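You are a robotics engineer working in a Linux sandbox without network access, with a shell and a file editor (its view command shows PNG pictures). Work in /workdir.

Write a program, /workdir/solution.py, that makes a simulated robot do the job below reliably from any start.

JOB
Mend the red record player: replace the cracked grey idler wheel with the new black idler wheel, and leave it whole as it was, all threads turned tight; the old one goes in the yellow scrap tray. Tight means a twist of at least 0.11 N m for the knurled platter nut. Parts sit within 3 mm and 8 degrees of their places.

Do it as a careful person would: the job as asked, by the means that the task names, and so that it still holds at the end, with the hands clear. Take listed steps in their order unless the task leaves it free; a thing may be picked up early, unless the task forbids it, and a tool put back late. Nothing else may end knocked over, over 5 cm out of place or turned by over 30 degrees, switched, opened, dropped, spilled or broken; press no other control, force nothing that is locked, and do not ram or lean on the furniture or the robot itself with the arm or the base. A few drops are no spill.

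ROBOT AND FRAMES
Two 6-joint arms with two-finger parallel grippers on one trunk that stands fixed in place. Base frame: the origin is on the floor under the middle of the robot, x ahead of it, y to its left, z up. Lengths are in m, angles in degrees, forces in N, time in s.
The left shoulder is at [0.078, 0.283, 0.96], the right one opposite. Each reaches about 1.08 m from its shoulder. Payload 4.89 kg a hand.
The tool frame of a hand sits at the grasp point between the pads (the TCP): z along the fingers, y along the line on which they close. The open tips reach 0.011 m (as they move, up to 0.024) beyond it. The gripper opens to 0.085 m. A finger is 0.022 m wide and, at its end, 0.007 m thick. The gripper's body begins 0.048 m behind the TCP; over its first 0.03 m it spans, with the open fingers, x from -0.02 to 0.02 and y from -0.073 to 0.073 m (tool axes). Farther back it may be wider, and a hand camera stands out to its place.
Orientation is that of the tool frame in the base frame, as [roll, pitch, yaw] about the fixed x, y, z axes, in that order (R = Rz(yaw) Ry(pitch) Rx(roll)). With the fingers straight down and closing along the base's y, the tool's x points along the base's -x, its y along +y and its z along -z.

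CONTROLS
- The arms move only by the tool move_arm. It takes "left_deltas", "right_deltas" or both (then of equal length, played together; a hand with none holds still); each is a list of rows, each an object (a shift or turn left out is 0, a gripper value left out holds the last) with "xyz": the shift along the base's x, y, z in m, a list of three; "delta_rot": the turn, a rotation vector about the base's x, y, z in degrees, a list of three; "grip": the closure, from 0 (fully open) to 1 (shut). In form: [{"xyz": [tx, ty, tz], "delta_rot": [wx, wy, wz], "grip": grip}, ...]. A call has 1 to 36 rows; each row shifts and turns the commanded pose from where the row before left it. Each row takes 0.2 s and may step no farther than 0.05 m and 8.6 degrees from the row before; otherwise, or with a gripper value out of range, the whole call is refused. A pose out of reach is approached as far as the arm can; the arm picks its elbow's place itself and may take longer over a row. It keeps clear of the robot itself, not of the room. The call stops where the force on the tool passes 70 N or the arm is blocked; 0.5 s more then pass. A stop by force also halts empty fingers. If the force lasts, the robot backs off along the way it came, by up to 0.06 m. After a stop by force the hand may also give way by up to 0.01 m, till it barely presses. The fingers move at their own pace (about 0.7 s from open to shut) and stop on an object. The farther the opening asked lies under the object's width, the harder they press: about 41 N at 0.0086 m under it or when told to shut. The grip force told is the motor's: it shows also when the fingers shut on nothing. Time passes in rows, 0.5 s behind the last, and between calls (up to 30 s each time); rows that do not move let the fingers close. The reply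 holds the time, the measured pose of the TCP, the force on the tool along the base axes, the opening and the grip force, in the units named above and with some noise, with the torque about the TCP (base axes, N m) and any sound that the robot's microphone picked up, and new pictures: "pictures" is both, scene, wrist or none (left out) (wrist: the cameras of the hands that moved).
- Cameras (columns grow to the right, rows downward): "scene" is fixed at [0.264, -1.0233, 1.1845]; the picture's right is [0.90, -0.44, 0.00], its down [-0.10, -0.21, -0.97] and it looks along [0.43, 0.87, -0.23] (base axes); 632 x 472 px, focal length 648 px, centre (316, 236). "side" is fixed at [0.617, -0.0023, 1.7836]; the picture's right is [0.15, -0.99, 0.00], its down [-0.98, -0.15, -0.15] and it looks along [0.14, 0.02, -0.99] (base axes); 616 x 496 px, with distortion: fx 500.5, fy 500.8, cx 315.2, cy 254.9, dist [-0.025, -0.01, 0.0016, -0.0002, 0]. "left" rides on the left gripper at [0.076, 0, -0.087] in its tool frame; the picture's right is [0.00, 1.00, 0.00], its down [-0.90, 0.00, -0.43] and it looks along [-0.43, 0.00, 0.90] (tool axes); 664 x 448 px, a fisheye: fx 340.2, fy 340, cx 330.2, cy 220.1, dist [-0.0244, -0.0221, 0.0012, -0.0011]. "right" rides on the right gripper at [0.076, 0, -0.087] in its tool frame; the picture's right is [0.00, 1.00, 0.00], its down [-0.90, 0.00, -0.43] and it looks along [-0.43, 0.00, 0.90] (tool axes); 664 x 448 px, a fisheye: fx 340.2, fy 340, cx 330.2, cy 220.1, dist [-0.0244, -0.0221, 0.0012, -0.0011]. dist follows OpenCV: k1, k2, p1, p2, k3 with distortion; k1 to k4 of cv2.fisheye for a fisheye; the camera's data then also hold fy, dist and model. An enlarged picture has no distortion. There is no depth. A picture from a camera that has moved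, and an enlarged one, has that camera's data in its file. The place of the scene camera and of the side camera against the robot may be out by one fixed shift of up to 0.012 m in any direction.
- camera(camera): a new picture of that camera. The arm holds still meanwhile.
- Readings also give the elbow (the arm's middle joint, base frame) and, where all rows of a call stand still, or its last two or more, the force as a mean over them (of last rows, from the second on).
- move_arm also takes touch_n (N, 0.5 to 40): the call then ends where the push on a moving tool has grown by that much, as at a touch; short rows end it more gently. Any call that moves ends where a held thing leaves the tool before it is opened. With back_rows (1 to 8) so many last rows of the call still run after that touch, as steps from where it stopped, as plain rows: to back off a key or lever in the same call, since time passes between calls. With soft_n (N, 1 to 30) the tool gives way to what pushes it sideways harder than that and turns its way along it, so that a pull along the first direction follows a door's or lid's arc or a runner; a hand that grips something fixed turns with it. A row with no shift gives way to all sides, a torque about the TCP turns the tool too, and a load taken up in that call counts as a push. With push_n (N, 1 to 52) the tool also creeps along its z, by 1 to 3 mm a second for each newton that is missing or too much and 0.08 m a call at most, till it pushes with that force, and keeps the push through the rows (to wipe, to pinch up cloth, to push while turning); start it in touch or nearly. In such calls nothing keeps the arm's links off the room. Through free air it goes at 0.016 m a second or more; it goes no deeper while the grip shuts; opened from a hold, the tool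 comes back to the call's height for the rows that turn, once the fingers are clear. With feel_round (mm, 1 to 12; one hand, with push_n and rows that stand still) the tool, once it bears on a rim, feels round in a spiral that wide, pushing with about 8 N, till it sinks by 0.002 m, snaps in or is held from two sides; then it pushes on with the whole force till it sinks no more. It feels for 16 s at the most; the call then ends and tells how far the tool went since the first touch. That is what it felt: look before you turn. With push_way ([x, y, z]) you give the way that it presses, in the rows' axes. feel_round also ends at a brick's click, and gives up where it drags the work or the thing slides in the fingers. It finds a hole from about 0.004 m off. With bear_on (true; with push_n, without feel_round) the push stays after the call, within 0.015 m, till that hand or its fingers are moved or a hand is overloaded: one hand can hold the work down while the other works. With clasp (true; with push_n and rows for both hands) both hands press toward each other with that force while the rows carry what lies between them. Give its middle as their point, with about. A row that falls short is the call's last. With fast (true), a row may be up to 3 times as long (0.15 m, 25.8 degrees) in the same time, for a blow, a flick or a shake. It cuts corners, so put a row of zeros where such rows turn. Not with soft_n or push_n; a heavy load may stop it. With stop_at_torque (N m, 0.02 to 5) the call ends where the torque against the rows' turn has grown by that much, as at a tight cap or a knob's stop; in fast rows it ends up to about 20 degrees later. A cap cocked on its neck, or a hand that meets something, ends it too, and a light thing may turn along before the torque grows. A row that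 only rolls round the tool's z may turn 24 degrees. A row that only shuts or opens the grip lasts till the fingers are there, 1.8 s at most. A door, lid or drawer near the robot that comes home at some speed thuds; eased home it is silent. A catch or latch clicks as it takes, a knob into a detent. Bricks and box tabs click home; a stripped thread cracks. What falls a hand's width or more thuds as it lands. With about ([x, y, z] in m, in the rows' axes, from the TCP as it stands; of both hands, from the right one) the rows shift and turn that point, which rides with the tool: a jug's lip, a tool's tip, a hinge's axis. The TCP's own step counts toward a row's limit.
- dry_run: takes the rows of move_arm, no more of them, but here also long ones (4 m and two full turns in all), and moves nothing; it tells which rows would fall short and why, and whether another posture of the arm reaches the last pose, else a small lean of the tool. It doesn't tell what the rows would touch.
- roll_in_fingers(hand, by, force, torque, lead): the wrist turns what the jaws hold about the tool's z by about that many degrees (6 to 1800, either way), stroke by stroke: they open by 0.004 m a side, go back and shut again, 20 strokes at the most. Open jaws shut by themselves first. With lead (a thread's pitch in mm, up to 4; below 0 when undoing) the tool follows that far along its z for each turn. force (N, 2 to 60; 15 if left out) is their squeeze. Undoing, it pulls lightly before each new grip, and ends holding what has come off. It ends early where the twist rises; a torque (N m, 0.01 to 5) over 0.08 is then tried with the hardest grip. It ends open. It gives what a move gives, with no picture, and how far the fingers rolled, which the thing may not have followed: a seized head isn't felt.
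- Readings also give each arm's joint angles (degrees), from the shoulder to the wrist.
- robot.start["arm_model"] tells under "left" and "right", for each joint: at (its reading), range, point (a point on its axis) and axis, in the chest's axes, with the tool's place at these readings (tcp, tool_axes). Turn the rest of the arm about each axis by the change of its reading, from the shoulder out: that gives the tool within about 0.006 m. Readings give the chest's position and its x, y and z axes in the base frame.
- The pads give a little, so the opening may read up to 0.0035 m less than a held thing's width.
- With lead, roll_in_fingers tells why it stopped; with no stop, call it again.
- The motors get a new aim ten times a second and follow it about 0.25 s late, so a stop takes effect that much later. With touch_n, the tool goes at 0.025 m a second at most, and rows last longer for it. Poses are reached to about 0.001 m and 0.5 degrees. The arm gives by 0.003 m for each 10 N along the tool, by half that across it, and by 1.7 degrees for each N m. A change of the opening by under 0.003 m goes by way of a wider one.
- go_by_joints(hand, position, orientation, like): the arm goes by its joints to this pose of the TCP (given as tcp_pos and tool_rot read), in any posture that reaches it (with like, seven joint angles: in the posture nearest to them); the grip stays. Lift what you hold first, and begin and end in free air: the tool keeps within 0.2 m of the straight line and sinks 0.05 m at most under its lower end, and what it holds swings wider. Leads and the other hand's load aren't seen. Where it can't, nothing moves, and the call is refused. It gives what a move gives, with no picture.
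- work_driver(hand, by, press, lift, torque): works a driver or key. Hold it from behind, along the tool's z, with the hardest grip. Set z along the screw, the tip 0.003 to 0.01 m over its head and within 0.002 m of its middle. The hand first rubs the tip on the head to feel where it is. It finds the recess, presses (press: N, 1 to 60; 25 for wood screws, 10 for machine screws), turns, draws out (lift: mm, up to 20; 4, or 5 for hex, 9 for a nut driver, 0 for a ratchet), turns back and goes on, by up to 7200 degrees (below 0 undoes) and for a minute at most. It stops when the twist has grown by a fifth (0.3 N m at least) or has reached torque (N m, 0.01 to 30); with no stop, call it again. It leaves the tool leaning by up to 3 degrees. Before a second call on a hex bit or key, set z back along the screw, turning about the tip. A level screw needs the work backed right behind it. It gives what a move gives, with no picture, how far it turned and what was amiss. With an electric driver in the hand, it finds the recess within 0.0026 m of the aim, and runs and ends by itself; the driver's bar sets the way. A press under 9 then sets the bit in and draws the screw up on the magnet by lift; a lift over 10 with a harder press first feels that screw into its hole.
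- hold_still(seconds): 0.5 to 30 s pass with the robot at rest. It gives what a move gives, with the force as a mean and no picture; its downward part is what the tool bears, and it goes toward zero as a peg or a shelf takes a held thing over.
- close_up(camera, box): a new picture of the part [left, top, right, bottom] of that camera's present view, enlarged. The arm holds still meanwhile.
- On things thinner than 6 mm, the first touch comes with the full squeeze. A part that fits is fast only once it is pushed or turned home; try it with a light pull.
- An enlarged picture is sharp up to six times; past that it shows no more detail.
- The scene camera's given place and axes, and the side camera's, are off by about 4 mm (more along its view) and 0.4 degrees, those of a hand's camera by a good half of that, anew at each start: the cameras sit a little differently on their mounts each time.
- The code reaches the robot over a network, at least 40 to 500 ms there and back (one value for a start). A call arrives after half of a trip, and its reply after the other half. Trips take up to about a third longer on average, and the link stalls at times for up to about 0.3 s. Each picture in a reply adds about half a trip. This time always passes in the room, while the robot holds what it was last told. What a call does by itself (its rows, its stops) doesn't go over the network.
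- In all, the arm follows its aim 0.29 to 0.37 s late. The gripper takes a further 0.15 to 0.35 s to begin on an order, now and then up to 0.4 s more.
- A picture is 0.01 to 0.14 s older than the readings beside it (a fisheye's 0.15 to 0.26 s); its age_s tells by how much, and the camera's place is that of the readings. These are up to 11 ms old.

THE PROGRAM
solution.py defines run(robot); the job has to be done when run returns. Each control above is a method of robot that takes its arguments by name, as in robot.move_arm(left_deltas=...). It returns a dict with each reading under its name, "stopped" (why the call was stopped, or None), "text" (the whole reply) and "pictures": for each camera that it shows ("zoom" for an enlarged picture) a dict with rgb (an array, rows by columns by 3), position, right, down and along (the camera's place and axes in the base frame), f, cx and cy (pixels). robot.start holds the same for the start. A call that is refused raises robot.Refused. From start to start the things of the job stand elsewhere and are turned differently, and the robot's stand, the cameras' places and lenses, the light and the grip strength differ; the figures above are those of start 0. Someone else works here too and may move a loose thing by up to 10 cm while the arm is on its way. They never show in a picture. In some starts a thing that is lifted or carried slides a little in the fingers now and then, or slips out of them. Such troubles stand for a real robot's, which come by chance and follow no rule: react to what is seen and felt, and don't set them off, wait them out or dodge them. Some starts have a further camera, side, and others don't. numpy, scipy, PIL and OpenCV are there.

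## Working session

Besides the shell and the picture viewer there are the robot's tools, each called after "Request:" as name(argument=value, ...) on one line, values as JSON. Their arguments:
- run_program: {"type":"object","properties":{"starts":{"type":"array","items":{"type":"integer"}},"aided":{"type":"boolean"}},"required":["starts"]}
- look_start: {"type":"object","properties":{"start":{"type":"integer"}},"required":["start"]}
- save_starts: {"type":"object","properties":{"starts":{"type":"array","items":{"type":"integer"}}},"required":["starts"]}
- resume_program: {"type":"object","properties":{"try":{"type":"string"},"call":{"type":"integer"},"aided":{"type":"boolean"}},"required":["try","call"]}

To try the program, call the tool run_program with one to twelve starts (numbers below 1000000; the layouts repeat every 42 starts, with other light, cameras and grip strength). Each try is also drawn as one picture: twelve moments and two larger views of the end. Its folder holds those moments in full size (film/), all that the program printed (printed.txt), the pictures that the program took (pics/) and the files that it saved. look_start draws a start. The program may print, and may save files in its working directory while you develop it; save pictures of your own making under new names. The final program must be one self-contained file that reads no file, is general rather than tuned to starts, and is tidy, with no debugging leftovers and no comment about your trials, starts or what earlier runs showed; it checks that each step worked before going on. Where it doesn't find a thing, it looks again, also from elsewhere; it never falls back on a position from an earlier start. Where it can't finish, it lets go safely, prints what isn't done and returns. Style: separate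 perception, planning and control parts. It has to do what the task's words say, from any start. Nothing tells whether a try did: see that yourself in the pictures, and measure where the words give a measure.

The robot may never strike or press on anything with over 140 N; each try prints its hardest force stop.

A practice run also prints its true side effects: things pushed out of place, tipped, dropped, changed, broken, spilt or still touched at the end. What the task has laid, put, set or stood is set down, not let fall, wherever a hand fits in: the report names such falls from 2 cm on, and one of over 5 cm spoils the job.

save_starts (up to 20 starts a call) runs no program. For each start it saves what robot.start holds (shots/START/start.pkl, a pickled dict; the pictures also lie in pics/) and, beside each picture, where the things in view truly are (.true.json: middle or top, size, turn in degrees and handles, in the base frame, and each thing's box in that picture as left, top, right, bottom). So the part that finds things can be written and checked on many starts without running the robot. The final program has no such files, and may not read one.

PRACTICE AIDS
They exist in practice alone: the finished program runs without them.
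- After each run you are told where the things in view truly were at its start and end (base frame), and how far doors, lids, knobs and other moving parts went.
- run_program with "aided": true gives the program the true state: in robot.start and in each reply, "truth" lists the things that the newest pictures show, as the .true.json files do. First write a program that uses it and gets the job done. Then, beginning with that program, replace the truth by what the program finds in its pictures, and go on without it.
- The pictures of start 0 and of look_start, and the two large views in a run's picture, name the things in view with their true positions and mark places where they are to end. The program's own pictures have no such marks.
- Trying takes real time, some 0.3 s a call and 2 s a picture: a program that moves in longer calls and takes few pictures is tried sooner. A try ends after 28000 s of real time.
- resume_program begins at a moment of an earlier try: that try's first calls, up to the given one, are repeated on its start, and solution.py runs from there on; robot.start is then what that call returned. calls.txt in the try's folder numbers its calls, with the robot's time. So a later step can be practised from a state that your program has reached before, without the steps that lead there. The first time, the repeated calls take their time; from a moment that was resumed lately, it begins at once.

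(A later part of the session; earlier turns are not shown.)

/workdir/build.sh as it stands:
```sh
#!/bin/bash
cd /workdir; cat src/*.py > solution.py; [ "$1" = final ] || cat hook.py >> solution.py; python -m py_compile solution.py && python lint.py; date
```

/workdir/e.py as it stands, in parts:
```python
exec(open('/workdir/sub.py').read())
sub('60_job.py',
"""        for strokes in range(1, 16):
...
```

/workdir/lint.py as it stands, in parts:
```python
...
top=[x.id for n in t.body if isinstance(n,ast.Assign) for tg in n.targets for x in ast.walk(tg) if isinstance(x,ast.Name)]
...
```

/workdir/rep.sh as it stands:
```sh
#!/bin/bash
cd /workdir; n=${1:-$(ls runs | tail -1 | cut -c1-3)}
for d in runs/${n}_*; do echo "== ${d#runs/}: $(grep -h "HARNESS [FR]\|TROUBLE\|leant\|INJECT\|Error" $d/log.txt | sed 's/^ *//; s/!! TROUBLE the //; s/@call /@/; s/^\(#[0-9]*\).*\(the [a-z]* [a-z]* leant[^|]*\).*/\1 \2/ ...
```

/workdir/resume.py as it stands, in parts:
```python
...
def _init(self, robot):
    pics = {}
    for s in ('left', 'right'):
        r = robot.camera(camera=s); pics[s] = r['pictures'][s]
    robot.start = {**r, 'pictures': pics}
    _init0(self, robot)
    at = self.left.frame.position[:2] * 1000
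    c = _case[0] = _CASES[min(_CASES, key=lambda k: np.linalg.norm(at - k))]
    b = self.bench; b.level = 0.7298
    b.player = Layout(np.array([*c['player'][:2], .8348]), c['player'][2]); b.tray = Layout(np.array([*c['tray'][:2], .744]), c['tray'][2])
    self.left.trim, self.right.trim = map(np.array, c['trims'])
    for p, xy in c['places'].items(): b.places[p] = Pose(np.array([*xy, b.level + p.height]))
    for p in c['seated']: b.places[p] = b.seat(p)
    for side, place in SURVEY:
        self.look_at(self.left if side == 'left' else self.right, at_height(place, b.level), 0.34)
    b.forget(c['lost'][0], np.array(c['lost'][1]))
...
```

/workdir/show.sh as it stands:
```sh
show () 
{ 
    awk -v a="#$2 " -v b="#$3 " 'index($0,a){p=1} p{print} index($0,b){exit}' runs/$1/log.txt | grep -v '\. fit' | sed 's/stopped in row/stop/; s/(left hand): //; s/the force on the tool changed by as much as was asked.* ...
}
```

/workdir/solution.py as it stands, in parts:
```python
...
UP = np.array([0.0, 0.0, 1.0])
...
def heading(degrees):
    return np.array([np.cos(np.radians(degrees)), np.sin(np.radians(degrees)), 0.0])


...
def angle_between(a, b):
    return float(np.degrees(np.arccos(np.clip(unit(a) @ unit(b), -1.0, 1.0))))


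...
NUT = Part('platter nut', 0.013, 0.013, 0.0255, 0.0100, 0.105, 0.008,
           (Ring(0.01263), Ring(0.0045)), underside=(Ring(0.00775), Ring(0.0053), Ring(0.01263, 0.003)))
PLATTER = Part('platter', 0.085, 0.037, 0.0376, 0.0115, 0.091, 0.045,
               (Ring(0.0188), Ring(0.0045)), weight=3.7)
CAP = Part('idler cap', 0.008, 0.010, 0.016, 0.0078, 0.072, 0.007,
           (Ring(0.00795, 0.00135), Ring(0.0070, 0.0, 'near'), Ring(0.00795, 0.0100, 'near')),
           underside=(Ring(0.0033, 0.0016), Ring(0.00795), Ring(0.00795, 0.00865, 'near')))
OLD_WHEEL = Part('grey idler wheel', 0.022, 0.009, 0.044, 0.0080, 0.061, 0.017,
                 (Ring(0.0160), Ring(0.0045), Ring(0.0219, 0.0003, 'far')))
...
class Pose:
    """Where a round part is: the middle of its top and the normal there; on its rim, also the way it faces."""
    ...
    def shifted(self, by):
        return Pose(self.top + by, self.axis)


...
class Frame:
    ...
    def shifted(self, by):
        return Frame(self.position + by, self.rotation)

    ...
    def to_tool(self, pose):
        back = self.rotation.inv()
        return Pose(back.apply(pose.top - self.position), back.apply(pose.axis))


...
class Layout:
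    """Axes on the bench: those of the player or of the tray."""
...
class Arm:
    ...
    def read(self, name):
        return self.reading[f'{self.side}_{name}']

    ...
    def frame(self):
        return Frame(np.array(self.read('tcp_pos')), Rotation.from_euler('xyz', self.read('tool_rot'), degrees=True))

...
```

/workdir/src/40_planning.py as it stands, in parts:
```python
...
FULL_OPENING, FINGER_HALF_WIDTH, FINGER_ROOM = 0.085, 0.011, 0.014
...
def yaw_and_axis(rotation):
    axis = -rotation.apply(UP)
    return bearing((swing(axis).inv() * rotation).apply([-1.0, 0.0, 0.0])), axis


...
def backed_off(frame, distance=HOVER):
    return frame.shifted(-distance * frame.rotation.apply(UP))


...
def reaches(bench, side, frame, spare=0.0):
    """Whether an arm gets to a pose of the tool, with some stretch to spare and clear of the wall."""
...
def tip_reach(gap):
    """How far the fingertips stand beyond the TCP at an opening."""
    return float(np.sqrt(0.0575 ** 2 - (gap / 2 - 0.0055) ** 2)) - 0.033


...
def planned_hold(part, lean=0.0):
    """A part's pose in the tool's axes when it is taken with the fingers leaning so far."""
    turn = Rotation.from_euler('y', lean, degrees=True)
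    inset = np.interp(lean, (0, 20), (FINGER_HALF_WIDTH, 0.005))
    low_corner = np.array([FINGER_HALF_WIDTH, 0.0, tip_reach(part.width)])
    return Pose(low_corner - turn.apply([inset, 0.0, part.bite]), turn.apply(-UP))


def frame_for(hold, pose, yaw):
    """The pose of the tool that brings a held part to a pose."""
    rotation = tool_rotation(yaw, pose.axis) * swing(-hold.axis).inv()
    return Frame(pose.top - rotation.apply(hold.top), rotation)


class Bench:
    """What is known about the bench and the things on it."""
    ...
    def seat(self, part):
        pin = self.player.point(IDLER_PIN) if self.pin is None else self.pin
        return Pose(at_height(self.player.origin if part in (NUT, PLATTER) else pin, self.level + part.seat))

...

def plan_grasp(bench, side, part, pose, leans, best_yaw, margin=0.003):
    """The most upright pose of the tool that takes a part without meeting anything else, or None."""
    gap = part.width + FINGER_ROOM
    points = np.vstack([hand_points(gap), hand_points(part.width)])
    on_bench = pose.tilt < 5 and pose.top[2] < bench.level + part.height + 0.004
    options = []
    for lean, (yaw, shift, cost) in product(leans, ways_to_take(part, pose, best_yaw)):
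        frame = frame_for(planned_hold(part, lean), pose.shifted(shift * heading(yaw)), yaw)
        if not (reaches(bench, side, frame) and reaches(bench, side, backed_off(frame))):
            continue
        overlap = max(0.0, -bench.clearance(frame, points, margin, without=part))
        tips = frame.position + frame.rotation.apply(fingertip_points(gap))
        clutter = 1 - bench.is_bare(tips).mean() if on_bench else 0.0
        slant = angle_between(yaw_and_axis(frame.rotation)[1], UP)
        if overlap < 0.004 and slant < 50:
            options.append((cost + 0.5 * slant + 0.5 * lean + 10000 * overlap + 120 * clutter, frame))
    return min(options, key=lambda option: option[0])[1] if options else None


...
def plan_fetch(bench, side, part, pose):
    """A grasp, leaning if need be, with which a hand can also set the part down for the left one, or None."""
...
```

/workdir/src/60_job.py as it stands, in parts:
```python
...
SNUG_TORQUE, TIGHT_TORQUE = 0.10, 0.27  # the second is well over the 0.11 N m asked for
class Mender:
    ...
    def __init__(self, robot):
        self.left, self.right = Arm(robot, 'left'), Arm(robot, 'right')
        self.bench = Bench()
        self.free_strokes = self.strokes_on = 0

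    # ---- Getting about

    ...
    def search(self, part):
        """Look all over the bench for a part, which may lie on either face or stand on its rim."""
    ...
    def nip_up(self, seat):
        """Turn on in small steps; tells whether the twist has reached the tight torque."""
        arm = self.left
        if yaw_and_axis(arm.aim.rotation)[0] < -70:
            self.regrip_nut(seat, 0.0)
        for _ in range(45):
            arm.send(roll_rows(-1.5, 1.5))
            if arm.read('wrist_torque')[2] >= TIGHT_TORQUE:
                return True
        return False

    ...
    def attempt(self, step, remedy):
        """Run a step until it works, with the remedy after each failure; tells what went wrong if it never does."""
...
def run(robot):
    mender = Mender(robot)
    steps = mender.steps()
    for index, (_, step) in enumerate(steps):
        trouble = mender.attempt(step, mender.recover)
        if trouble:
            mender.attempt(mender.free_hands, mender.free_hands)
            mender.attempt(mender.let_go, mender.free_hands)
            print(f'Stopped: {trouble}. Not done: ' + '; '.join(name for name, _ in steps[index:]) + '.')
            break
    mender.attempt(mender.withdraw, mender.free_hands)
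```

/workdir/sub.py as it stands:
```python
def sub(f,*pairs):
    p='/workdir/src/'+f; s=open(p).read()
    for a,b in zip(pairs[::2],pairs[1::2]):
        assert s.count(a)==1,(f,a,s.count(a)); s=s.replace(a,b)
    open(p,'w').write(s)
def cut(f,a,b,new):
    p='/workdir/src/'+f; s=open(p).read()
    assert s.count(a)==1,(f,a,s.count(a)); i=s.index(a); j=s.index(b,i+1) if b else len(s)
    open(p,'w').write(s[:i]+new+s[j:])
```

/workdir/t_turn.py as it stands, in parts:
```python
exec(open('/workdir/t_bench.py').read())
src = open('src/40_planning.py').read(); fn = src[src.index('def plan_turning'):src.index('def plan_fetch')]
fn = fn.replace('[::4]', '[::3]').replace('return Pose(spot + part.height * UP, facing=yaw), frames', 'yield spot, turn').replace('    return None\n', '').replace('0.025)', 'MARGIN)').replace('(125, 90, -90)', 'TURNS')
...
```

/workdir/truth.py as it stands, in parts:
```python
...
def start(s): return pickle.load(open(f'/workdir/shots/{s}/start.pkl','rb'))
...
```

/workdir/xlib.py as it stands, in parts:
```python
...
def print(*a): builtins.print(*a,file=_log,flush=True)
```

Request:
resume_program(try="048_start2103", call=260, aided=true)

```text
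start 2103: the program crashed; ended at 566 s after 2 calls; force stops 0; side effects: none; picture: runs/051_start2103/film.png
truly, at the start (base frame, m): red record player middle [0.761, 0.161, 0.78], turned -91.0 degrees; black idler wheel middle [0.931, -0.001, 0.734], turned -121.0 degrees; record platter middle [0.761, 0.193, 0.802], turned -91.0 degrees; knurled platter nut middle [0.761, 0.193, 0.828], turned -91.0 degrees; player scrap top [0.731, -0.072, 0.734], turned -106.0 degrees; yellow scrap tray middle [0.731, -0.072, 0.744], turned -106.0 degrees; new spares board middle [0.894, -0.146, 0.734], turned -86.0 degrees
truly, at the end (base frame, m): red record player middle [0.761, 0.161, 0.78], turned -91.0 degrees; black idler wheel middle [0.726, -0.191, 0.734], turned -131.0 degrees; record platter middle [0.737, 0.408, 0.748], turned -90.0 degrees; white idler cap middle [0.749, 0.587, 0.735], turned 33.0 degrees; knurled platter nut middle [0.931, 0.228, 0.736], turned -109.0 degrees; cracked grey idler wheel middle [0.699, -0.072, 0.756], turned -20.0 degrees; player scrap top [0.729, -0.072, 0.734], turned -106.0 degrees; yellow scrap tray middle [0.729, -0.072, 0.744], turned -106.0 degrees; new spares board middle [0.894, -0.146, 0.734], turned -86.0 degrees; record player leaflet middle [1.144, 0.071, 0.863], turned -98.0 degrees
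Traceback (most recent call last):
  File "solution.py", line 1759, in run
    _run(_Robot(robot))
    ~~~~^^^^^^^^^^^^^^^
  File "solution.py", line 1668, in run
    mender = Mender(robot)
  File "solution.py", line 1783, in _init
    _init0(self, robot)
    ~~~~~~^^^^^^^^^^^^^
  File "solution.py", line 1135, in __init__
    self.left, self.right = Arm(robot, 'left'), Arm(robot, 'right')
                            ~~~^^^^^^^^^^^^^^^
  File "solution.py", line 1013, in __init__
    self.aim = self.first_frame = self.frame
                                  ^^^^^^^^^^
  File "solution.py", line 1025, in frame
    return Frame(np.array(self.read('tcp_pos')), Rotation.from_euler('xyz', self.read('tool_rot'), degrees=True))
                          ~~~~~~~~~^^^^^^^^^^^
  File "solution.py", line 1021, in read
    return self.reading[f'{self.side}_{name}']
           ~~~~~~~~~~~~^^^^^^^^^^^^^^^^^^^^^^^
KeyError: 'left_tcp_pos'
```

```bash
cd /workdir && sed -i "s/robot.start = {\*\*r, 'pictures': pics}/robot.start = {**robot.start, 'pictures': pics}/" resume.py && ./build.sh; cat resume.py >> solution.py; python -m py_compile solution.py; grep -n "robot.start = " solution.py
```

```text
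unused: [] long lines: [] lines 1677
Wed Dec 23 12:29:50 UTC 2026
1782:    robot.start = {**robot.start, 'pictures': pics}
```

Request:
resume_program(try="048_start2103", call=260, aided=true)

```text
start 2103: the program ran to its end; ended at 1224 s after 308 calls; force stops 0; side effects: none; picture: runs/052_start2103/film.png
truly, at the start (base frame, m): red record player middle [0.761, 0.161, 0.78], turned -91.0 degrees; black idler wheel middle [0.931, -0.001, 0.734], turned -121.0 degrees; record platter middle [0.761, 0.193, 0.802], turned -91.0 degrees; knurled platter nut middle [0.761, 0.193, 0.828], turned -91.0 degrees; player scrap top [0.731, -0.072, 0.734], turned -106.0 degrees; yellow scrap tray middle [0.731, -0.072, 0.744], turned -106.0 degrees; new spares board middle [0.894, -0.146, 0.734], turned -86.0 degrees
truly, at the end (base frame, m): red record player middle [0.761, 0.161, 0.78], turned -91.0 degrees; black idler wheel middle [0.719, 0.152, 0.787], turned -135.0 degrees; record platter middle [0.762, 0.193, 0.802], turned -90.0 degrees; white idler cap middle [0.72, 0.152, 0.797], turned 33.0 degrees; knurled platter nut middle [0.762, 0.193, 0.828], turned 35.0 degrees; cracked grey idler wheel middle [0.731, -0.074, 0.738], turned -13.0 degrees; player scrap top [0.73, -0.072, 0.734], turned -106.0 degrees
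```

Request:
resume_program(try="048_start2089", call=115, aided=true)

```text
start 2089: the program ran to its end; ended at 754 s after 237 calls; force stops 0; side effects: none; picture: runs/053_start2089/film.png
truly, at the start (base frame, m): red record player middle [0.831, 0.109, 0.78], turned -92.0 degrees; black idler wheel middle [0.871, -0.207, 0.743], turned 165.0 degrees; record platter middle [0.832, 0.141, 0.802], turned -92.0 degrees; knurled platter nut middle [0.832, 0.141, 0.828], turned -92.0 degrees; player scrap top [0.733, -0.22, 0.734], turned -112.0 degrees; yellow scrap tray middle [0.733, -0.22, 0.744], turned -112.0 degrees; new spares board middle [0.887, -0.189, 0.734], turned -82.0 degrees
truly, at the end (base frame, m): red record player middle [0.83, 0.109, 0.78], turned -92.0 degrees; black idler wheel middle [0.774, -0.119, 0.734], turned 171.0 degrees; record platter middle [0.895, 0.348, 0.748], turned -92.0 degrees; white idler cap middle [0.764, 0.047, 0.783], turned 1.0 degrees; knurled platter nut middle [0.76, 0.299, 0.736], turned -111.0 degrees; cracked grey idler wheel middle [0.788, 0.101, 0.787], turned -92.0 degrees; player scrap top [0.733, -0.22, 0.734], turned -112.0 degrees; yellow scrap tray middle [0.733, -0.22, 0.744], turned -112.0 degrees
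Stopped: the idler cap lies where no hand can take it. Not done: take off the idler cap; lay the grey idler wheel in the scrap tray; put on the black idler wheel; press on the idler cap; put on the platter; start the platter nut on its thread; turn the platter nut tight.
```

Request:
resume_program(try="048_start2100", call=244, aided=true)

```text
start 2100: the program ran to its end; ended at 926 s after 184 calls; force stops 0; side effects: none; picture: runs/054_start2100/film.png
truly, at the start (base frame, m): red record player middle [0.819, 0.198, 0.78], turned -48.0 degrees; black idler wheel middle [0.94, -0.222, 0.734], turned -83.0 degrees; record platter middle [0.798, 0.222, 0.802], turned -48.0 degrees; knurled platter nut middle [0.798, 0.222, 0.828], turned -48.0 degrees; player scrap top [0.696, -0.094, 0.734], turned -92.0 degrees; yellow scrap tray middle [0.696, -0.094, 0.744], turned -92.0 degrees; new spares board middle [0.841, -0.071, 0.734], turned -88.0 degrees
truly, at the end (base frame, m): red record player middle [0.819, 0.198, 0.78], turned -48.0 degrees; record platter middle [0.797, 0.221, 0.802], turned -47.0 degrees; knurled platter nut middle [0.798, 0.221, 0.828], turned -88.0 degrees; cracked grey idler wheel middle [0.697, -0.098, 0.738], turned 148.0 degrees; player scrap top [0.696, -0.095, 0.734], turned -92.0 degrees
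```

```bash
cd /workdir; for r in 052 053 054; do ./rep.sh $r | cut -c1-900; done; tail -1 runs/052_start2103/log.txt
```

```text
== 052_start2103: grey idler wheel slipped out of the fingers @89;grey idler wheel slipped out of the fingers @185;
== 053_start2089: fingers did not shut on the idler cap @45;fingers have no room round the idler cap @77;idler cap lies where no hand can take it @80;idler cap lies where no hand can take it @108;fingers have no room round the idler cap @139;idler cap lies where no hand can take it @142;fingers have no room round the idler cap @173;idler cap lies where no hand can take it @176;fingers have no room round the idler cap @208;idler cap lies where no hand can take it @211;idler cap lies where no hand can take it @223;idler cap lies where no hand can take it @236;
== 054_start2100: platter nut lay upside down @122;
cpu 217 MB 255
```

```bash
cd /workdir && . ./show.sh; show 053_start2089 36 47 200 | head -50; show 052_start2103 82 90 200 | head -30
```

```text
     #36 t304 r 15  F[ 579.5 -458.2  979. ] y-0 t0 f [0.1, -0.2, 0.3] tz -0.01 gap 84.3  
     #37 t307 l 12  F[737.1 193.8 936.7] y-19 t0 f [0.3, -0.8, -0.1] tz 0.02 gap 85.4  
     #38 camera {'camera': 'left'}
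    = look_at .
    > identify left . idler cap [0.7443, 0.7928] [[., P[702.1 -68.3 737.8] t0.0], [., P[742.1 -68.3 737.8] t0.0], [., P[782.1 -68.3 737.8] t0.0]]
     = spot_candidates [P[761.6  54.9 792.8] t0.0, P[741.3 -39.2 744.3] t0.0]
     #39 close_up {'camera': 'left', 'box': [155, 227, 215, 287]}
        T white idler cap [0.765, 0.052, 0.783] [0.778, 0.788]
     = recognise_part P[764.   51.3 787.7] t0.5
    = identify P[764.   51.3 787.7] t0.5
   > pick left idler cap .
    > approach left idler cap .
     #40 t317 l 18  F[776.   83.4 838. ] y-112 t30 f [0.1, -0.7, 0.2] tz -0.03 gap 29.9  
     > look_closely left idler cap P[764.   51.4 787.8] t0.0
      #41 close_up {'camera': 'left', 'box': [290, 196, 379, 285]}
         T white idler cap [0.765, 0.052, 0.783] [0.778, 0.788]
      = follow_part P[764.1  51.7 789.4] t0.0
     = look_closely P[763.1  49.2 787.8] t0.0
     #42 t321 l 7  F[768.7  75.2 816.7] y-102 t38 f [-0.5, 0.0, -0.2] tz 0.01 gap 29.9  
     #43 t323 l 5 {'touch_n': 4.0} F[767.5  68.4 806.9] y-102 t38 f [-0.9, 0.4, -0.9] tz 0.02 gap 29.9  
    = approach P[763.1  49.2 787.8] t0.0
    #44 t324 l 2  F[767.6  68.5 807.2] y-102 t38 f [0.9, 0.4, 0.9] tz 0.0 gap 0.0  
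    #45 t326 l 1  F[767.   68.5 806.5] y-102 t38 f [0.1, -0.2, -0.4] tz 0.0 gap 30.0  
    !! TROUBLE the fingers did not shut on the idler cap @call 45
> recover
 > free_hands
  #46 t327 l 2  F[766.3  67.7 826. ] y-102 t38 f [-0.1, -0.3, -0.2] tz -0.03 gap 30.0  
 > follow_player
  > look_at left [830.4 140.4 729.8] 0.3
   #47 t331 l 19  F[846.8 135.  936.6] y-20 t0 f [-0.5, -0.5, -1.2] tz -0.01 gap 85.1  
     #82 close_up {'camera': 'left', 'box': [117, 162, 184, 229]}
     = recognise_part None
    > note_if_on_rim grey idler wheel [[., P[ 692.  -163.2  751.8] t0.0], [., P[ 760.  -163.2  751.8] t0.0], [., P[ 828.  -163.2  751.8] t0.0]]
    = note_if_on_rim True
   > lay_flat grey idler wheel
    > take grey idler wheel (rim)
     > bring_within_reach grey idler wheel (rim)
     > pick left grey idler wheel (rim) .
      > approach left grey idler wheel (rim) .
       #83 t723 r 11  F[ 580.9 -458.1  980.4] y0 t0 f [-0.9, -0.5, -0.4] tz -0.03 gap 85.1  
       #84 t728 l 22  F[700.4 -71.  821.1] y-22 t0 f [-0.5, -0.3, -0.1] tz -0.03 gap 22.7  
       > look_closely left grey idler wheel (rim) P[700.4 -70.6 777.8] t0.0 f68
        #85 close_up {'camera': 'left', 'box': [258, 151, 403, 295]}
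           T cracked grey idler wheel [0.699, -0.072, 0.756] [0.732, 0.78]
       = look_closely P[700.4 -74.1 777.8] t0.0 f72
       #86 t730 l 4  F[700.8 -74.1 806.5] y-18 t0 f [0.3, -0.9, -0.8] tz -0.02 gap 22.7  
       #87 t732 l 9 {'touch_n': 4.0} F[700.5 -74.7 787.1] y-18 t0 f [-1.1, 0.0, -0.9] tz 0.01 gap 22.7  
      = approach P[700.4 -74.1 777.8] t0.0 f72
      #88 t734 l 2  F[700.5 -74.7 786.9] y-18 t0 f [-0.2, 0.7, 0.3] tz -0.02 gap 9.0  
     = pick P[700.4 -74.1 777.8] t0.0 f72
    > turning_spot grey idler wheel
    = turning_spot [P[810.  540.  738.8] t0.0 f134, [F[810.1 539.9 754.6] y134 t35, F[795.9 554.6 751.9] y134 t55, F[807.4 542.7 764.4] y134 t10]]
    > set_down left F[810.2 540.2 782.9] y44 t0
     #89 t738 l 34  F[700.9 -74.3 888.2] y-18 t0 f [0.1, -0.3, -0.4] tz 0.0 gap 0.1 stop 9 the held thing left the tool
     !! TROUBLE the grey idler wheel slipped out of the fingers @call 89
> recover
 > free_hands
  #90 t740 l 1  F[700.8 -74.5 888.2] y-18 t0 f [0.3, -0.9, -0.9] tz 0.02 gap 14.0  
```

```bash
cd /workdir && python - <<'E'
exec(open('/workdir/sub.py').read())
sub('40_planning.py', '''def plan_grasp(bench, side, part, pose, leans, best_yaw, margin=0.003):
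''', '''def pads_cover(part, pose, frame):
    """Whether the pads would meet a part across its middle, some way below its top."""
    x, _, z = frame.to_tool(pose.shifted(-0.0035 * pose.axis)).top
    return abs(x) < FINGER_HALF_WIDTH - 0.0015 and z < tip_reach(part.width)


def plan_grasp(bench, side, part, pose, leans, best_yaw, margin=0.003):
''', '''        if not (reaches(bench, side, frame) and reaches(bench, side, backed_off(frame))):
            continue
''', '''        if not (pads_cover(part, pose, frame) and all(reaches(bench, side, f) for f in (frame, backed_off(frame)))):
            continue
''')
E
./build.sh final; cat t_side.py; python - <<'E'
import numpy as np
exec(open('/workdir/solution.py').read())
for part in (NUT,PLATTER,CAP,OLD_WHEEL,NUT.edgewise,CAP.edgewise,OLD_WHEEL.edgewise):
    p=Pose(np.array([.8,0,.75]))
    print(part.name,part.on_rim,{lean:[int(s*1000) for s in (0,-.005,.005,-.008,.008,-.009,.009) if pads_cover(part,p,frame_for(planned_hold(part,lean),p.shifted(s*heading(0)),0))] for lean in (0,10,20,30,38)})
b=Bench(); b.level=.7298; b.bare[:]=True; b.outline[:]=True
b.player=Layout(np.array([.8304,.1404,.8348]),-92.1); b.places[OLD_WHEEL]=b.seat(OLD_WHEEL)
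for xy in ((.765,.052),(.764,.0513),(.7631,.0492),(.764,.047)):
    p=Pose(np.array([*xy,.7878]))
    for side in ('left','right'):
        f=plan_fetch(b,side,CAP,p)
        print(xy,side,f and (np.round(f.position*1000,1),round(yaw_and_axis(f.rotation)[0]),round(angle_between(yaw_and_axis(f.rotation)[1],UP)), np.round(f.to_tool(p).top*1000,1)))
E
```

```text
unused: [] long lines: [] lines 1683
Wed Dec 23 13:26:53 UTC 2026
exec(open('/workdir/t_bench.py').read())
import collections
rng = np.random.default_rng(1)
B = benches('045', '046')[::3]
res = collections.defaultdict(collections.Counter); t0 = time.time()
for name, b in B:
    for part in (CAP, NUT, NEW_WHEEL):
        for kind in ('case', 'tray out', 'tray in'):
            for k in range(5 if kind == 'case' else 2):
                b.places = {PLATTER: b.parked[PLATTER]}
                lay, c, h = (b.player, np.array([0.032, 0]), np.array([0.135, 0.108])) if kind == 'case' else (b.tray, np.zeros(2), TRAY_HALF)
                ax, s = rng.integers(2), rng.choice([-1, 1]); n = np.zeros(2); n[ax] = s
                out = part.radius + rng.uniform(0, 0.002)
                if kind == 'tray in': h = h - 0.003 - out; out = 0
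                p = c + n * (h + out) + n[::-1] * h * rng.uniform(-1, 1)
                pose = Pose(lay.point(p, b.level + part.height + (TRAY_FLOOR if kind == 'tray in' else 0)))
                if flat_distance(pose.top, b.parked[PLATTER].top) < 0.12: continue
                b.places[part] = pose
                how = 'left' if plan_grasp(b, 'left', part, pose, [0], b.work_yaw) else 'fetch' if any(plan_fetch(b, s_, part, pose) for s_ in ('right', 'left')) else 'NONE'
                res[part.name, kind][how] += 1
                if how == 'NONE' and len(sys.argv) > 1: print(name, part.name, kind, (p * 1000).round(), (pose.top * 1000).round())
for k, v in res.items(): print(k, dict(v))
print(time.time() - t0)
platter nut False {0: [0, -5, 5, -8, 8, -9, 9], 10: [0, -5, 5, -8, -9], 20: [0, -5, 5, -8, -9], 30: [0, -5, 5], 38: [0, 5, 8]}
platter False {0: [0, -5, 5, -8, 8, -9, 9], 10: [0, -5, 5, -8, -9], 20: [0, -5, 5, -8, -9], 30: [0, -5, 5, -8], 38: [0, -5, 5, 8, 9]}
idler cap False {0: [0, -5, 5, -8, 8, -9, 9], 10: [0, -5, 5, -8, -9], 20: [0, -5], 30: [0, 5], 38: [0, 5]}
grey idler wheel False {0: [0, -5, 5, -8, 8, -9, 9], 10: [0, -5, 5, -8, -9], 20: [0, -5, 5], 30: [0, 5], 38: [0, 5]}
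platter nut True {0: [0, -5, 5, -8, 8, -9, 9], 10: [0, -5, 5, -8, 8, -9], 20: [0, -5, 5, -8, -9], 30: [0, -5, 5, -8, 8, -9, 9], 38: [0, -5, 5, -8, 8, -9, 9]}
idler cap True {0: [0, -5, 5, -8, 8, -9, 9], 10: [0, -5, 5, -8, -9], 20: [0, -5, 5, -8, -9], 30: [0, -5, 5, -8, 8, -9], 38: [0, -5, 5, 8, 9]}
grey idler wheel True {0: [0, -5, 5, -8, 8, -9, 9], 10: [0, -5, 5, -8, 8, -9], 20: [0, -5, 5, -8, -9], 30: [0, -5, 5, -8, 8, -9, 9], 38: [0, -5, 5, -8, 8, -9, 9]}
(0.765, 0.052) left (array([768. ,  59.4, 806.7]), -112, 20, array([-1.1, -0. , 20.5]))
(0.765, 0.052) right None
(0.764, 0.0513) left None
(0.764, 0.0513) right None
(0.7631, 0.0492) left None
(0.7631, 0.0492) right None
(0.764, 0.047) left None
(0.764, 0.047) right None
```

```bash
cd /workdir && timeout 400 python t_side.py
```

```text
('idler cap', 'case') {'left': 14, 'fetch': 10, 'NONE': 7}
('idler cap', 'tray out') {'left': 15, 'fetch': 1}
('idler cap', 'tray in') {'fetch': 4, 'left': 8, 'NONE': 4}
('platter nut', 'case') {'left': 16, 'NONE': 6, 'fetch': 9}
('platter nut', 'tray out') {'fetch': 8, 'left': 8}
('platter nut', 'tray in') {'left': 7, 'fetch': 7, 'NONE': 2}
('black idler wheel', 'case') {'left': 21, 'fetch': 11, 'NONE': 2}
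('black idler wheel', 'tray out') {'left': 10, 'fetch': 6}
('black idler wheel', 'tray in') {'NONE': 2, 'left': 4, 'fetch': 10}
78.1768364906311
```

```bash
cd /workdir && python - <<'E'
exec(open('/workdir/sub.py').read())
sub('60_job.py', '''        self.free_strokes = self.strokes_on = 0
''', '''        self.free_strokes = self.strokes_on = 0
        self.nut_torque = 0.0
''', '''            if arm.read('wrist_torque')[2] >= TIGHT_TORQUE:
''', '''            self.nut_torque = arm.read('wrist_torque')[2]
            if self.nut_torque >= TIGHT_TORQUE:
''', '''            break
    mender.attempt(mender.withdraw''', '''            break
    else:
        print(f'The idler wheel is replaced and the platter nut is tight at {mender.nut_torque:.2f} N m.')
    mender.attempt(mender.withdraw''')
E
./build.sh final; tail -18 solution.py; echo; grep -nEi "truth|open\(|pickle|print\(|debug|trial|start [0-9]|aided|TODO" solution.py; cp solution.py final_candidate_1.py; md5sum solution.py
```

```text
unused: [] long lines: [] lines 1687
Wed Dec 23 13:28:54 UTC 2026
    def withdraw(self):
        self.rest(self.left)
        self.rest(self.right)


def run(robot):
    mender = Mender(robot)
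    steps = mender.steps()
    for index, (_, step) in enumerate(steps):
        trouble = mender.attempt(step, mender.recover)
        if trouble:
            mender.attempt(mender.free_hands, mender.free_hands)
            mender.attempt(mender.let_go, mender.free_hands)
            print(f'Stopped: {trouble}. Not done: ' + '; '.join(name for name, _ in steps[index:]) + '.')
            break
    else:
        print(f'The idler wheel is replaced and the platter nut is tight at {mender.nut_torque:.2f} N m.')
    mender.attempt(mender.withdraw, mender.free_hands)

1683:            print(f'Stopped: {trouble}. Not done: ' + '; '.join(name for name, _ in steps[index:]) + '.')
1686:        print(f'The idler wheel is replaced and the platter nut is tight at {mender.nut_torque:.2f} N m.')
220ed05898177ec5119ecbd2c542f967  solution.py
```

Request:
run_program(starts=[32,33,34,35,36,37,38,39,40,41], aided=false)

```text
start 32: the program ran to its end; ended at 491 s after 214 calls; force stops 0; side effects: none; picture: runs/055_start32/film.png
truly, at the start (base frame, m): red record player middle [0.908, 0.157, 0.78], turned -63.0 degrees; black idler wheel middle [0.97, -0.108, 0.734], turned -149.0 degrees; record platter middle [0.893, 0.186, 0.802], turned -63.0 degrees; knurled platter nut middle [0.893, 0.186, 0.828], turned -63.0 degrees; player scrap top [0.818, -0.162, 0.734], turned -63.0 degrees; yellow scrap tray middle [0.818, -0.162, 0.744], turned -63.0 degrees
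truly, at the end (base frame, m): red record player middle [0.908, 0.158, 0.78], turned -63.0 degrees; black idler wheel middle [0.874, 0.131, 0.787], turned -138.0 degrees; record platter middle [0.893, 0.186, 0.802], turned -63.0 degrees; white idler cap middle [0.875, 0.131, 0.797], turned -41.0 degrees; knurled platter nut middle [0.893, 0.186, 0.828], turned 70.0 degrees; cracked grey idler wheel middle [0.823, -0.165, 0.738], turned -127.0 degrees; player scrap top [0.818, -0.162, 0.734], turned -63.0 degrees
The idler wheel is replaced and the platter nut is tight at 0.37 N m.

start 33: the program ran to its end; ended at 111 s after 43 calls; force stops 0; side effects: none; picture: runs/055_start33/film.png
truly, at the start (base frame, m): red record player middle [0.95, 0.34, 0.78], turned -90.0 degrees; black idler wheel middle [0.911, -0.105, 0.743], turned -74.0 degrees; record platter middle [0.95, 0.372, 0.802], turned -90.0 degrees; knurled platter nut middle [0.95, 0.372, 0.828], turned -90.0 degrees; player scrap top [0.778, 0.027, 0.734], turned -93.0 degrees; yellow scrap tray middle [0.778, 0.027, 0.744], turned -93.0 degrees
truly, at the end (base frame, m): red record player middle [0.95, 0.34, 0.78], turned -90.0 degrees; black idler wheel middle [0.911, -0.105, 0.743], turned -74.0 degrees; record platter middle [0.95, 0.372, 0.802], turned -90.0 degrees; knurled platter nut middle [0.95, 0.372, 0.828], turned -90.0 degrees; player scrap top [0.778, 0.027, 0.734], turned -93.0 degrees
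Stopped: the right hand has no way to get there. Not done: align the right camera; find room for the platter; bring the black idler wheel near; take off the platter nut; take off the platter; take off the idler cap; lay the grey idler wheel in the scrap tray; put on the black idler wheel; press on the idler cap; put on the platter; start the platter nut on its thread; turn the platter nut tight.

start 34: the program ran to its end; ended at 467 s after 209 calls; force stops 0; side effects: none; picture: runs/055_start34/film.png
truly, at the start (base frame, m): red record player middle [0.804, 0.166, 0.78], turned -112.0 degrees; black idler wheel middle [1.004, -0.177, 0.734], turned 52.0 degrees; record platter middle [0.816, 0.195, 0.802], turned -112.0 degrees; knurled platter nut middle [0.816, 0.195, 0.828], turned -112.0 degrees; player scrap top [0.707, -0.107, 0.734], turned -69.0 degrees; yellow scrap tray middle [0.707, -0.107, 0.744], turned -69.0 degrees; new spares board middle [0.876, -0.155, 0.734], turned -104.0 degrees
truly, at the end (base frame, m): red record player middle [0.804, 0.166, 0.78], turned -112.0 degrees; black idler wheel middle [0.762, 0.173, 0.787], turned 60.0 degrees; record platter middle [0.816, 0.196, 0.802], turned -112.0 degrees; knurled platter nut middle [0.816, 0.196, 0.828], turned 35.0 degrees; cracked grey idler wheel middle [0.708, -0.11, 0.738], turned -129.0 degrees; player scrap top [0.707, -0.107, 0.734], turned -69.0 degrees; yellow scrap tray middle [0.707, -0.107, 0.744], turned -69.0 degrees
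The idler wheel is replaced and the platter nut is tight at 0.35 N m.

start 35: the program ran to its end; ended at 668 s after 271 calls; force stops 0; side effects: none; picture: runs/055_start35/film.png
truly, at the start (base frame, m): red record player middle [0.861, 0.049, 0.78], turned -105.0 degrees; black idler wheel middle [0.996, -0.192, 0.734], turned 77.0 degrees; record platter middle [0.87, 0.08, 0.802], turned -105.0 degrees; knurled platter nut middle [0.87, 0.08, 0.828], turned -105.0 degrees; player scrap top [0.712, -0.239, 0.734], turned -67.0 degrees; yellow scrap tray middle [0.712, -0.239, 0.744], turned -67.0 degrees
truly, at the end (base frame, m): red record player middle [0.861, 0.049, 0.78], turned -105.0 degrees; black idler wheel middle [0.818, 0.051, 0.787], turned 88.0 degrees; record platter middle [0.87, 0.08, 0.802], turned -121.0 degrees; white idler cap middle [0.819, 0.051, 0.797], turned -77.0 degrees; knurled platter nut middle [0.87, 0.08, 0.828], turned 35.0 degrees; cracked grey idler wheel middle [0.716, -0.245, 0.738], turned -136.0 degrees; player scrap top [0.712, -0.239, 0.734], turned -67.0 degrees; yellow scrap tray middle [0.712, -0.239, 0.744], turned -67.0 degrees
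The idler wheel is replaced and the platter nut is tight at 0.42 N m.

start 36: the program ran to its end; ended at 458 s after 212 calls; force stops 0; side effects: none; picture: runs/055_start36/film.png
truly, at the start (base frame, m): red record player middle [0.783, 0.173, 0.78], turned -73.0 degrees; black idler wheel middle [0.913, -0.07, 0.741], turned 77.0 degrees; record platter middle [0.773, 0.204, 0.802], turned -73.0 degrees; knurled platter nut middle [0.773, 0.204, 0.828], turned -73.0 degrees; player scrap top [0.736, -0.114, 0.734], turned -70.0 degrees; yellow scrap tray middle [0.736, -0.114, 0.744], turned -70.0 degrees; new spares board middle [0.906, -0.143, 0.734], turned -103.0 degrees
truly, at the end (base frame, m): red record player middle [0.783, 0.173, 0.78], turned -73.0 degrees; black idler wheel middle [0.746, 0.152, 0.787], turned 28.0 degrees; record platter middle [0.773, 0.203, 0.802], turned -73.0 degrees; knurled platter nut middle [0.773, 0.204, 0.828], turned 70.0 degrees; cracked grey idler wheel middle [0.738, -0.114, 0.738], turned -128.0 degrees; player scrap top [0.736, -0.114, 0.734], turned -70.0 degrees
The idler wheel is replaced and the platter nut is tight at 0.29 N m.

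start 37: the program ran to its end; ended at 463 s after 216 calls; force stops 0; side effects: none; picture: runs/055_start37/film.png
truly, at the start (base frame, m): red record player middle [0.818, 0.155, 0.78], turned -86.0 degrees; black idler wheel middle [0.944, -0.11, 0.743], turned -1.0 degrees; record platter middle [0.816, 0.187, 0.802], turned -86.0 degrees; knurled platter nut middle [0.816, 0.187, 0.828], turned -86.0 degrees; player scrap top [0.687, -0.113, 0.734], turned -92.0 degrees; yellow scrap tray middle [0.687, -0.113, 0.744], turned -92.0 degrees
truly, at the end (base frame, m): red record player middle [0.818, 0.155, 0.78], turned -86.0 degrees; black idler wheel middle [0.777, 0.143, 0.787], turned -1.0 degrees; record platter middle [0.816, 0.187, 0.802], turned -87.0 degrees; white idler cap middle [0.777, 0.143, 0.797], turned -86.0 degrees; knurled platter nut middle [0.816, 0.187, 0.828], turned 64.0 degrees; cracked grey idler wheel middle [0.688, -0.115, 0.738], turned -130.0 degrees; player scrap top [0.687, -0.113, 0.734], turned -92.0 degrees; yellow scrap tray middle [0.687, -0.113, 0.744], turned -92.0 degrees
The idler wheel is replaced and the platter nut is tight at 0.29 N m.

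start 38: the program ran to its end; ended at 491 s after 215 calls; force stops 0; side effects: none; picture: runs/055_start38/film.png
truly, at the start (base frame, m): red record player middle [0.846, 0.266, 0.78], turned -60.0 degrees; black idler wheel middle [0.902, -0.116, 0.743], turned 89.0 degrees; record platter middle [0.83, 0.294, 0.802], turned -60.0 degrees; knurled platter nut middle [0.83, 0.294, 0.828], turned -60.0 degrees; player scrap top [0.734, -0.106, 0.734], turned -88.0 degrees; yellow scrap tray middle [0.734, -0.106, 0.744], turned -88.0 degrees; new spares board middle [0.914, -0.083, 0.734], turned -74.0 degrees
truly, at the end (base frame, m): red record player middle [0.846, 0.266, 0.78], turned -60.0 degrees; black idler wheel middle [0.815, 0.237, 0.787], turned 46.0 degrees; record platter middle [0.83, 0.294, 0.802], turned -60.0 degrees; white idler cap middle [0.815, 0.237, 0.797], turned -61.0 degrees; knurled platter nut middle [0.83, 0.294, 0.828], turned 70.0 degrees; cracked grey idler wheel middle [0.736, -0.108, 0.738], turned -128.0 degrees; player scrap top [0.734, -0.106, 0.734], turned -88.0 degrees
The idler wheel is replaced and the platter nut is tight at 0.36 N m.

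start 39: the program ran to its end; ended at 487 s after 223 calls; force stops 0; side effects: none; picture: runs/055_start39/film.png
truly, at the start (base frame, m): red record player middle [0.816, 0.239, 0.78], turned -49.0 degrees; black idler wheel middle [0.94, -0.056, 0.741], turned -5.0 degrees; record platter middle [0.795, 0.263, 0.802], turned -49.0 degrees; knurled platter nut middle [0.795, 0.263, 0.828], turned -49.0 degrees; player scrap top [0.705, -0.095, 0.734], turned -76.0 degrees; yellow scrap tray middle [0.705, -0.095, 0.744], turned -76.0 degrees
truly, at the end (base frame, m): red record player middle [0.816, 0.239, 0.78], turned -49.0 degrees; black idler wheel middle [0.791, 0.205, 0.787], turned 25.0 degrees; record platter middle [0.795, 0.263, 0.802], turned -50.0 degrees; white idler cap middle [0.791, 0.205, 0.797], turned -26.0 degrees; knurled platter nut middle [0.796, 0.263, 0.828], turned 175.0 degrees; cracked grey idler wheel middle [0.708, -0.095, 0.738], turned -128.0 degrees; player scrap top [0.705, -0.095, 0.734], turned -76.0 degrees
The idler wheel is replaced and the platter nut is tight at 0.36 N m.

start 40: the program ran to its end; ended at 494 s after 215 calls; force stops 0; side effects: none; picture: runs/055_start40/film.png
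truly, at the start (base frame, m): red record player middle [0.908, 0.202, 0.78], turned -110.0 degrees; black idler wheel middle [0.977, -0.082, 0.743], turned 173.0 degrees; record platter middle [0.919, 0.232, 0.802], turned -110.0 degrees; knurled platter nut middle [0.919, 0.232, 0.828], turned -110.0 degrees; player scrap top [0.815, -0.159, 0.734], turned -89.0 degrees; yellow scrap tray middle [0.815, -0.159, 0.744], turned -89.0 degrees
truly, at the end (base frame, m): red record player middle [0.908, 0.202, 0.78], turned -110.0 degrees; black idler wheel middle [0.866, 0.208, 0.787], turned 177.0 degrees; record platter middle [0.919, 0.232, 0.802], turned -110.0 degrees; white idler cap middle [0.866, 0.207, 0.797], turned -111.0 degrees; knurled platter nut middle [0.919, 0.232, 0.828], turned 34.0 degrees; cracked grey idler wheel middle [0.82, -0.165, 0.738], turned -127.0 degrees; player scrap top [0.815, -0.159, 0.734], turned -89.0 degrees
The idler wheel is replaced and the platter nut is tight at 0.40 N m.

start 41: the program ran to its end; ended at 449 s after 211 calls; force stops 0; side effects: none; picture: runs/055_start41/film.png
truly, at the start (base frame, m): red record player middle [0.842, 0.176, 0.78], turned -58.0 degrees; black idler wheel middle [0.846, -0.141, 0.743], turned -116.0 degrees; record platter middle [0.824, 0.203, 0.802], turned -58.0 degrees; knurled platter nut middle [0.824, 0.203, 0.828], turned -58.0 degrees; player scrap top [0.705, -0.111, 0.734], turned -90.0 degrees; yellow scrap tray middle [0.705, -0.111, 0.744], turned -90.0 degrees
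truly, at the end (base frame, m): red record player middle [0.842, 0.176, 0.78], turned -58.0 degrees; black idler wheel middle [0.811, 0.145, 0.787], turned -111.0 degrees; record platter middle [0.825, 0.203, 0.802], turned -56.0 degrees; white idler cap middle [0.812, 0.146, 0.797], turned -57.0 degrees; knurled platter nut middle [0.825, 0.203, 0.828], turned 66.0 degrees; cracked grey idler wheel middle [0.707, -0.111, 0.738], turned -129.0 degrees; player scrap top [0.705, -0.111, 0.734], turned -90.0 degrees; yellow scrap tray middle [0.705, -0.111, 0.744], turned -90.0 degrees
The idler wheel is replaced and the platter nut is tight at 0.38 N m.
```

View /workdir/runs/055_start33/film.png

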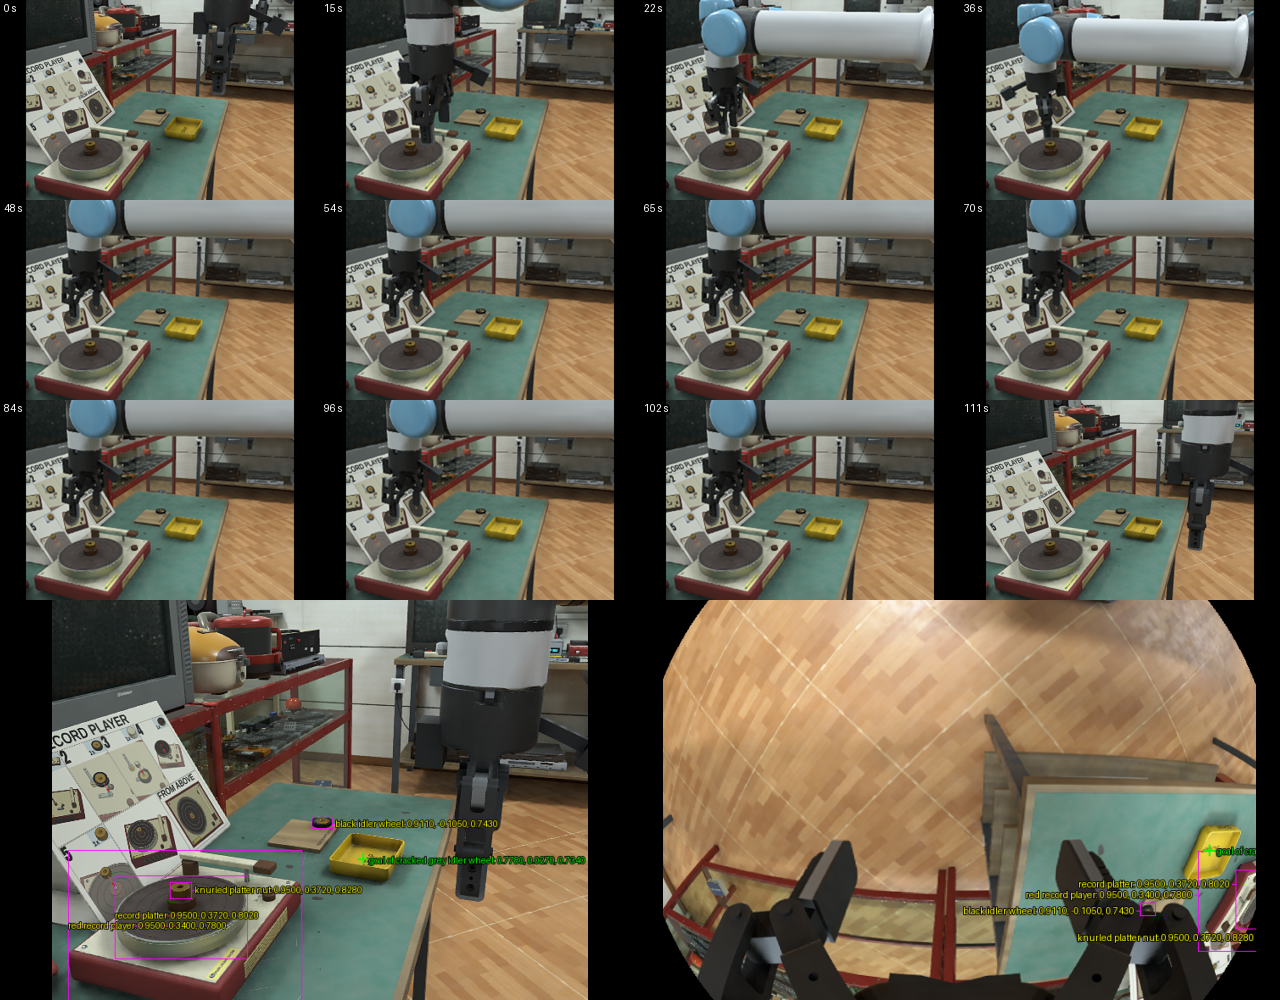

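```bash
cd /workdir; ls runs/055_start35; for s in 32 34 35 36 37 38 39 40 41; do echo "$s: $(grep -vE '^[0-9]+ [0-9.]+ s (move_arm|camera|close_up)$' runs/055_start$s/calls.txt | head -5 | tr '\n' ';')"; done; cat t_bench.py | head -40; python - <<'E'
import glob,re,json
import numpy as np
P=[]
for f in glob.glob('/workdir/runs/*/log.txt'):
    s=open(f).read()
    m=re.search(r'= calibrate_camera \[P\[ *([-\d.]+) +([-\d.]+)',s)
    n=re.search(r'start(\d+)',f)
    if m: P.append((int(n[1])%42,int(n[1]),float(m[1]),float(m[2])))
P=sorted(set((a,b,round(c),round(d)) for a,b,c,d in P))
by={}
for a,b,c,d in P: by.setdefault(a,{})[b]=(c,d)
for a in by: print(a,list(by[a].values()))
E
```

```text
calls.txt
film
film.png
pics
printed.txt
solution.py
32: 
34: 
35: 
36: 
37: 
38: 
39: 
40: 
41: 
import re, glob, json, sys, time, pickle
exec(''.join(open(f).read() for f in sorted(glob.glob('/workdir/src/*.py'))))
num = r'\[\s*(-?[\d.]+)\s+(-?[\d.]+)\s+(-?[\d.]+)\s*\]'
def vec(l): return np.array(re.search(num, l).groups(), float) / 1000
def bench_of(d):
    b = Bench(); L = open(d + '/log.txt').read().split('\n')
    files = sorted(glob.glob(d + '/pics/*_left.png') + glob.glob(d + '/pics/*_right.png'))
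    for f in files[:6]:
        p = json.load(open(f[:-3] + 'json')); p['rgb'] = cv2.imread(f)[..., ::-1]
        b.add_bare(bare_bench(View(p), b.grid))
    b.player = Layout(vec([l for l in L if '= calibrate_camera' in l][0]), float([l for l in L if 'find_player_yaw' in l][0].split()[-1]))
    t = [l for l in L if '= find_tray L' in l][0]; b.tray = Layout(vec(t), float(t.split('y')[-1]))
    def parked(name):
        i = [k for k, l in enumerate(L) if l == '> take_off ' + name][-1]
        return vec([l for l in L[i:] if '> set_down' in l][0])
    b.parked = {p: Pose(at_height(parked(p.name), b.level + p.height)) for p in (NUT, PLATTER, CAP)}
    b.platter_spot = b.parked[PLATTER].top
    return b
def benches(*runs):
    return [(d[5:], bench_of(d)) for d in sorted(sum((glob.glob(f'runs/{n}_*') for n in runs), []))]
0 [(796, 221), (798, 223), (797, 220), (797, 222), (798, 220), (798, 220)]
1 [(860, 286), (860, 286), (860, 286), (860, 288), (859, 286), (860, 286)]
2 [(856, 160), (856, 160), (855, 159), (854, 160), (856, 160), (856, 161)]
3 [(762, 193), (761, 194), (762, 192), (761, 191), (762, 192), (762, 192)]
4 [(886, 170), (886, 169), (884, 170), (884, 170), (884, 171), (886, 170)]
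5 [(814, 199), (811, 199), (814, 199), (812, 200), (811, 198), (812, 200)]
6 [(803, 156), (804, 154), (805, 154), (804, 155), (805, 154)]
7 [(863, 255), (861, 255), (862, 256), (861, 256), (862, 254), (860, 255)]
8 [(820, 157), (821, 154), (819, 154), (821, 155), (821, 154)]
9 [(827, 185), (827, 183), (828, 185), (828, 183)]
10 [(897, 161), (895, 161), (895, 161)]
11 [(847, 187), (845, 187), (847, 189), (846, 187)]
12 [(786, 147), (788, 146), (787, 146), (786, 148)]
13 [(808, 169), (808, 169), (806, 170), (805, 169)]
14 [(826, 234), (826, 231), (825, 232), (826, 231)]
15 [(887, 184), (888, 183), (887, 184), (888, 182)]
16 [(856, 213), (858, 211), (855, 212), (857, 212), (856, 213)]
17 [(855, 167), (855, 167), (854, 166), (853, 168)]
18 [(873, 126), (871, 126), (873, 126), (870, 126)]
19 [(846, 174), (847, 175), (844, 176), (844, 176)]
20 [(921, 185), (921, 187), (921, 187), (923, 187)]
21 [(802, 351), (803, 351), (802, 353), (802, 353)]
22 [(851, 191), (852, 192), (852, 192), (851, 192)]
23 [(885, 160), (887, 158), (886, 160), (887, 159)]
24 [(811, 175), (812, 176), (811, 175), (812, 176)]
25 [(893, 282), (895, 284), (895, 283), (895, 283)]
26 [(858, 192), (858, 193), (856, 192), (856, 190)]
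27 [(906, 321), (908, 323), (908, 322), (906, 322)]
28 [(758, 184), (759, 181), (757, 183), (757, 182)]
29 [(788, 150), (788, 150), (787, 152), (788, 150)]
30 [(860, 220), (859, 218), (860, 219)]
31 [(830, 141), (831, 139), (830, 141), (830, 140)]
```

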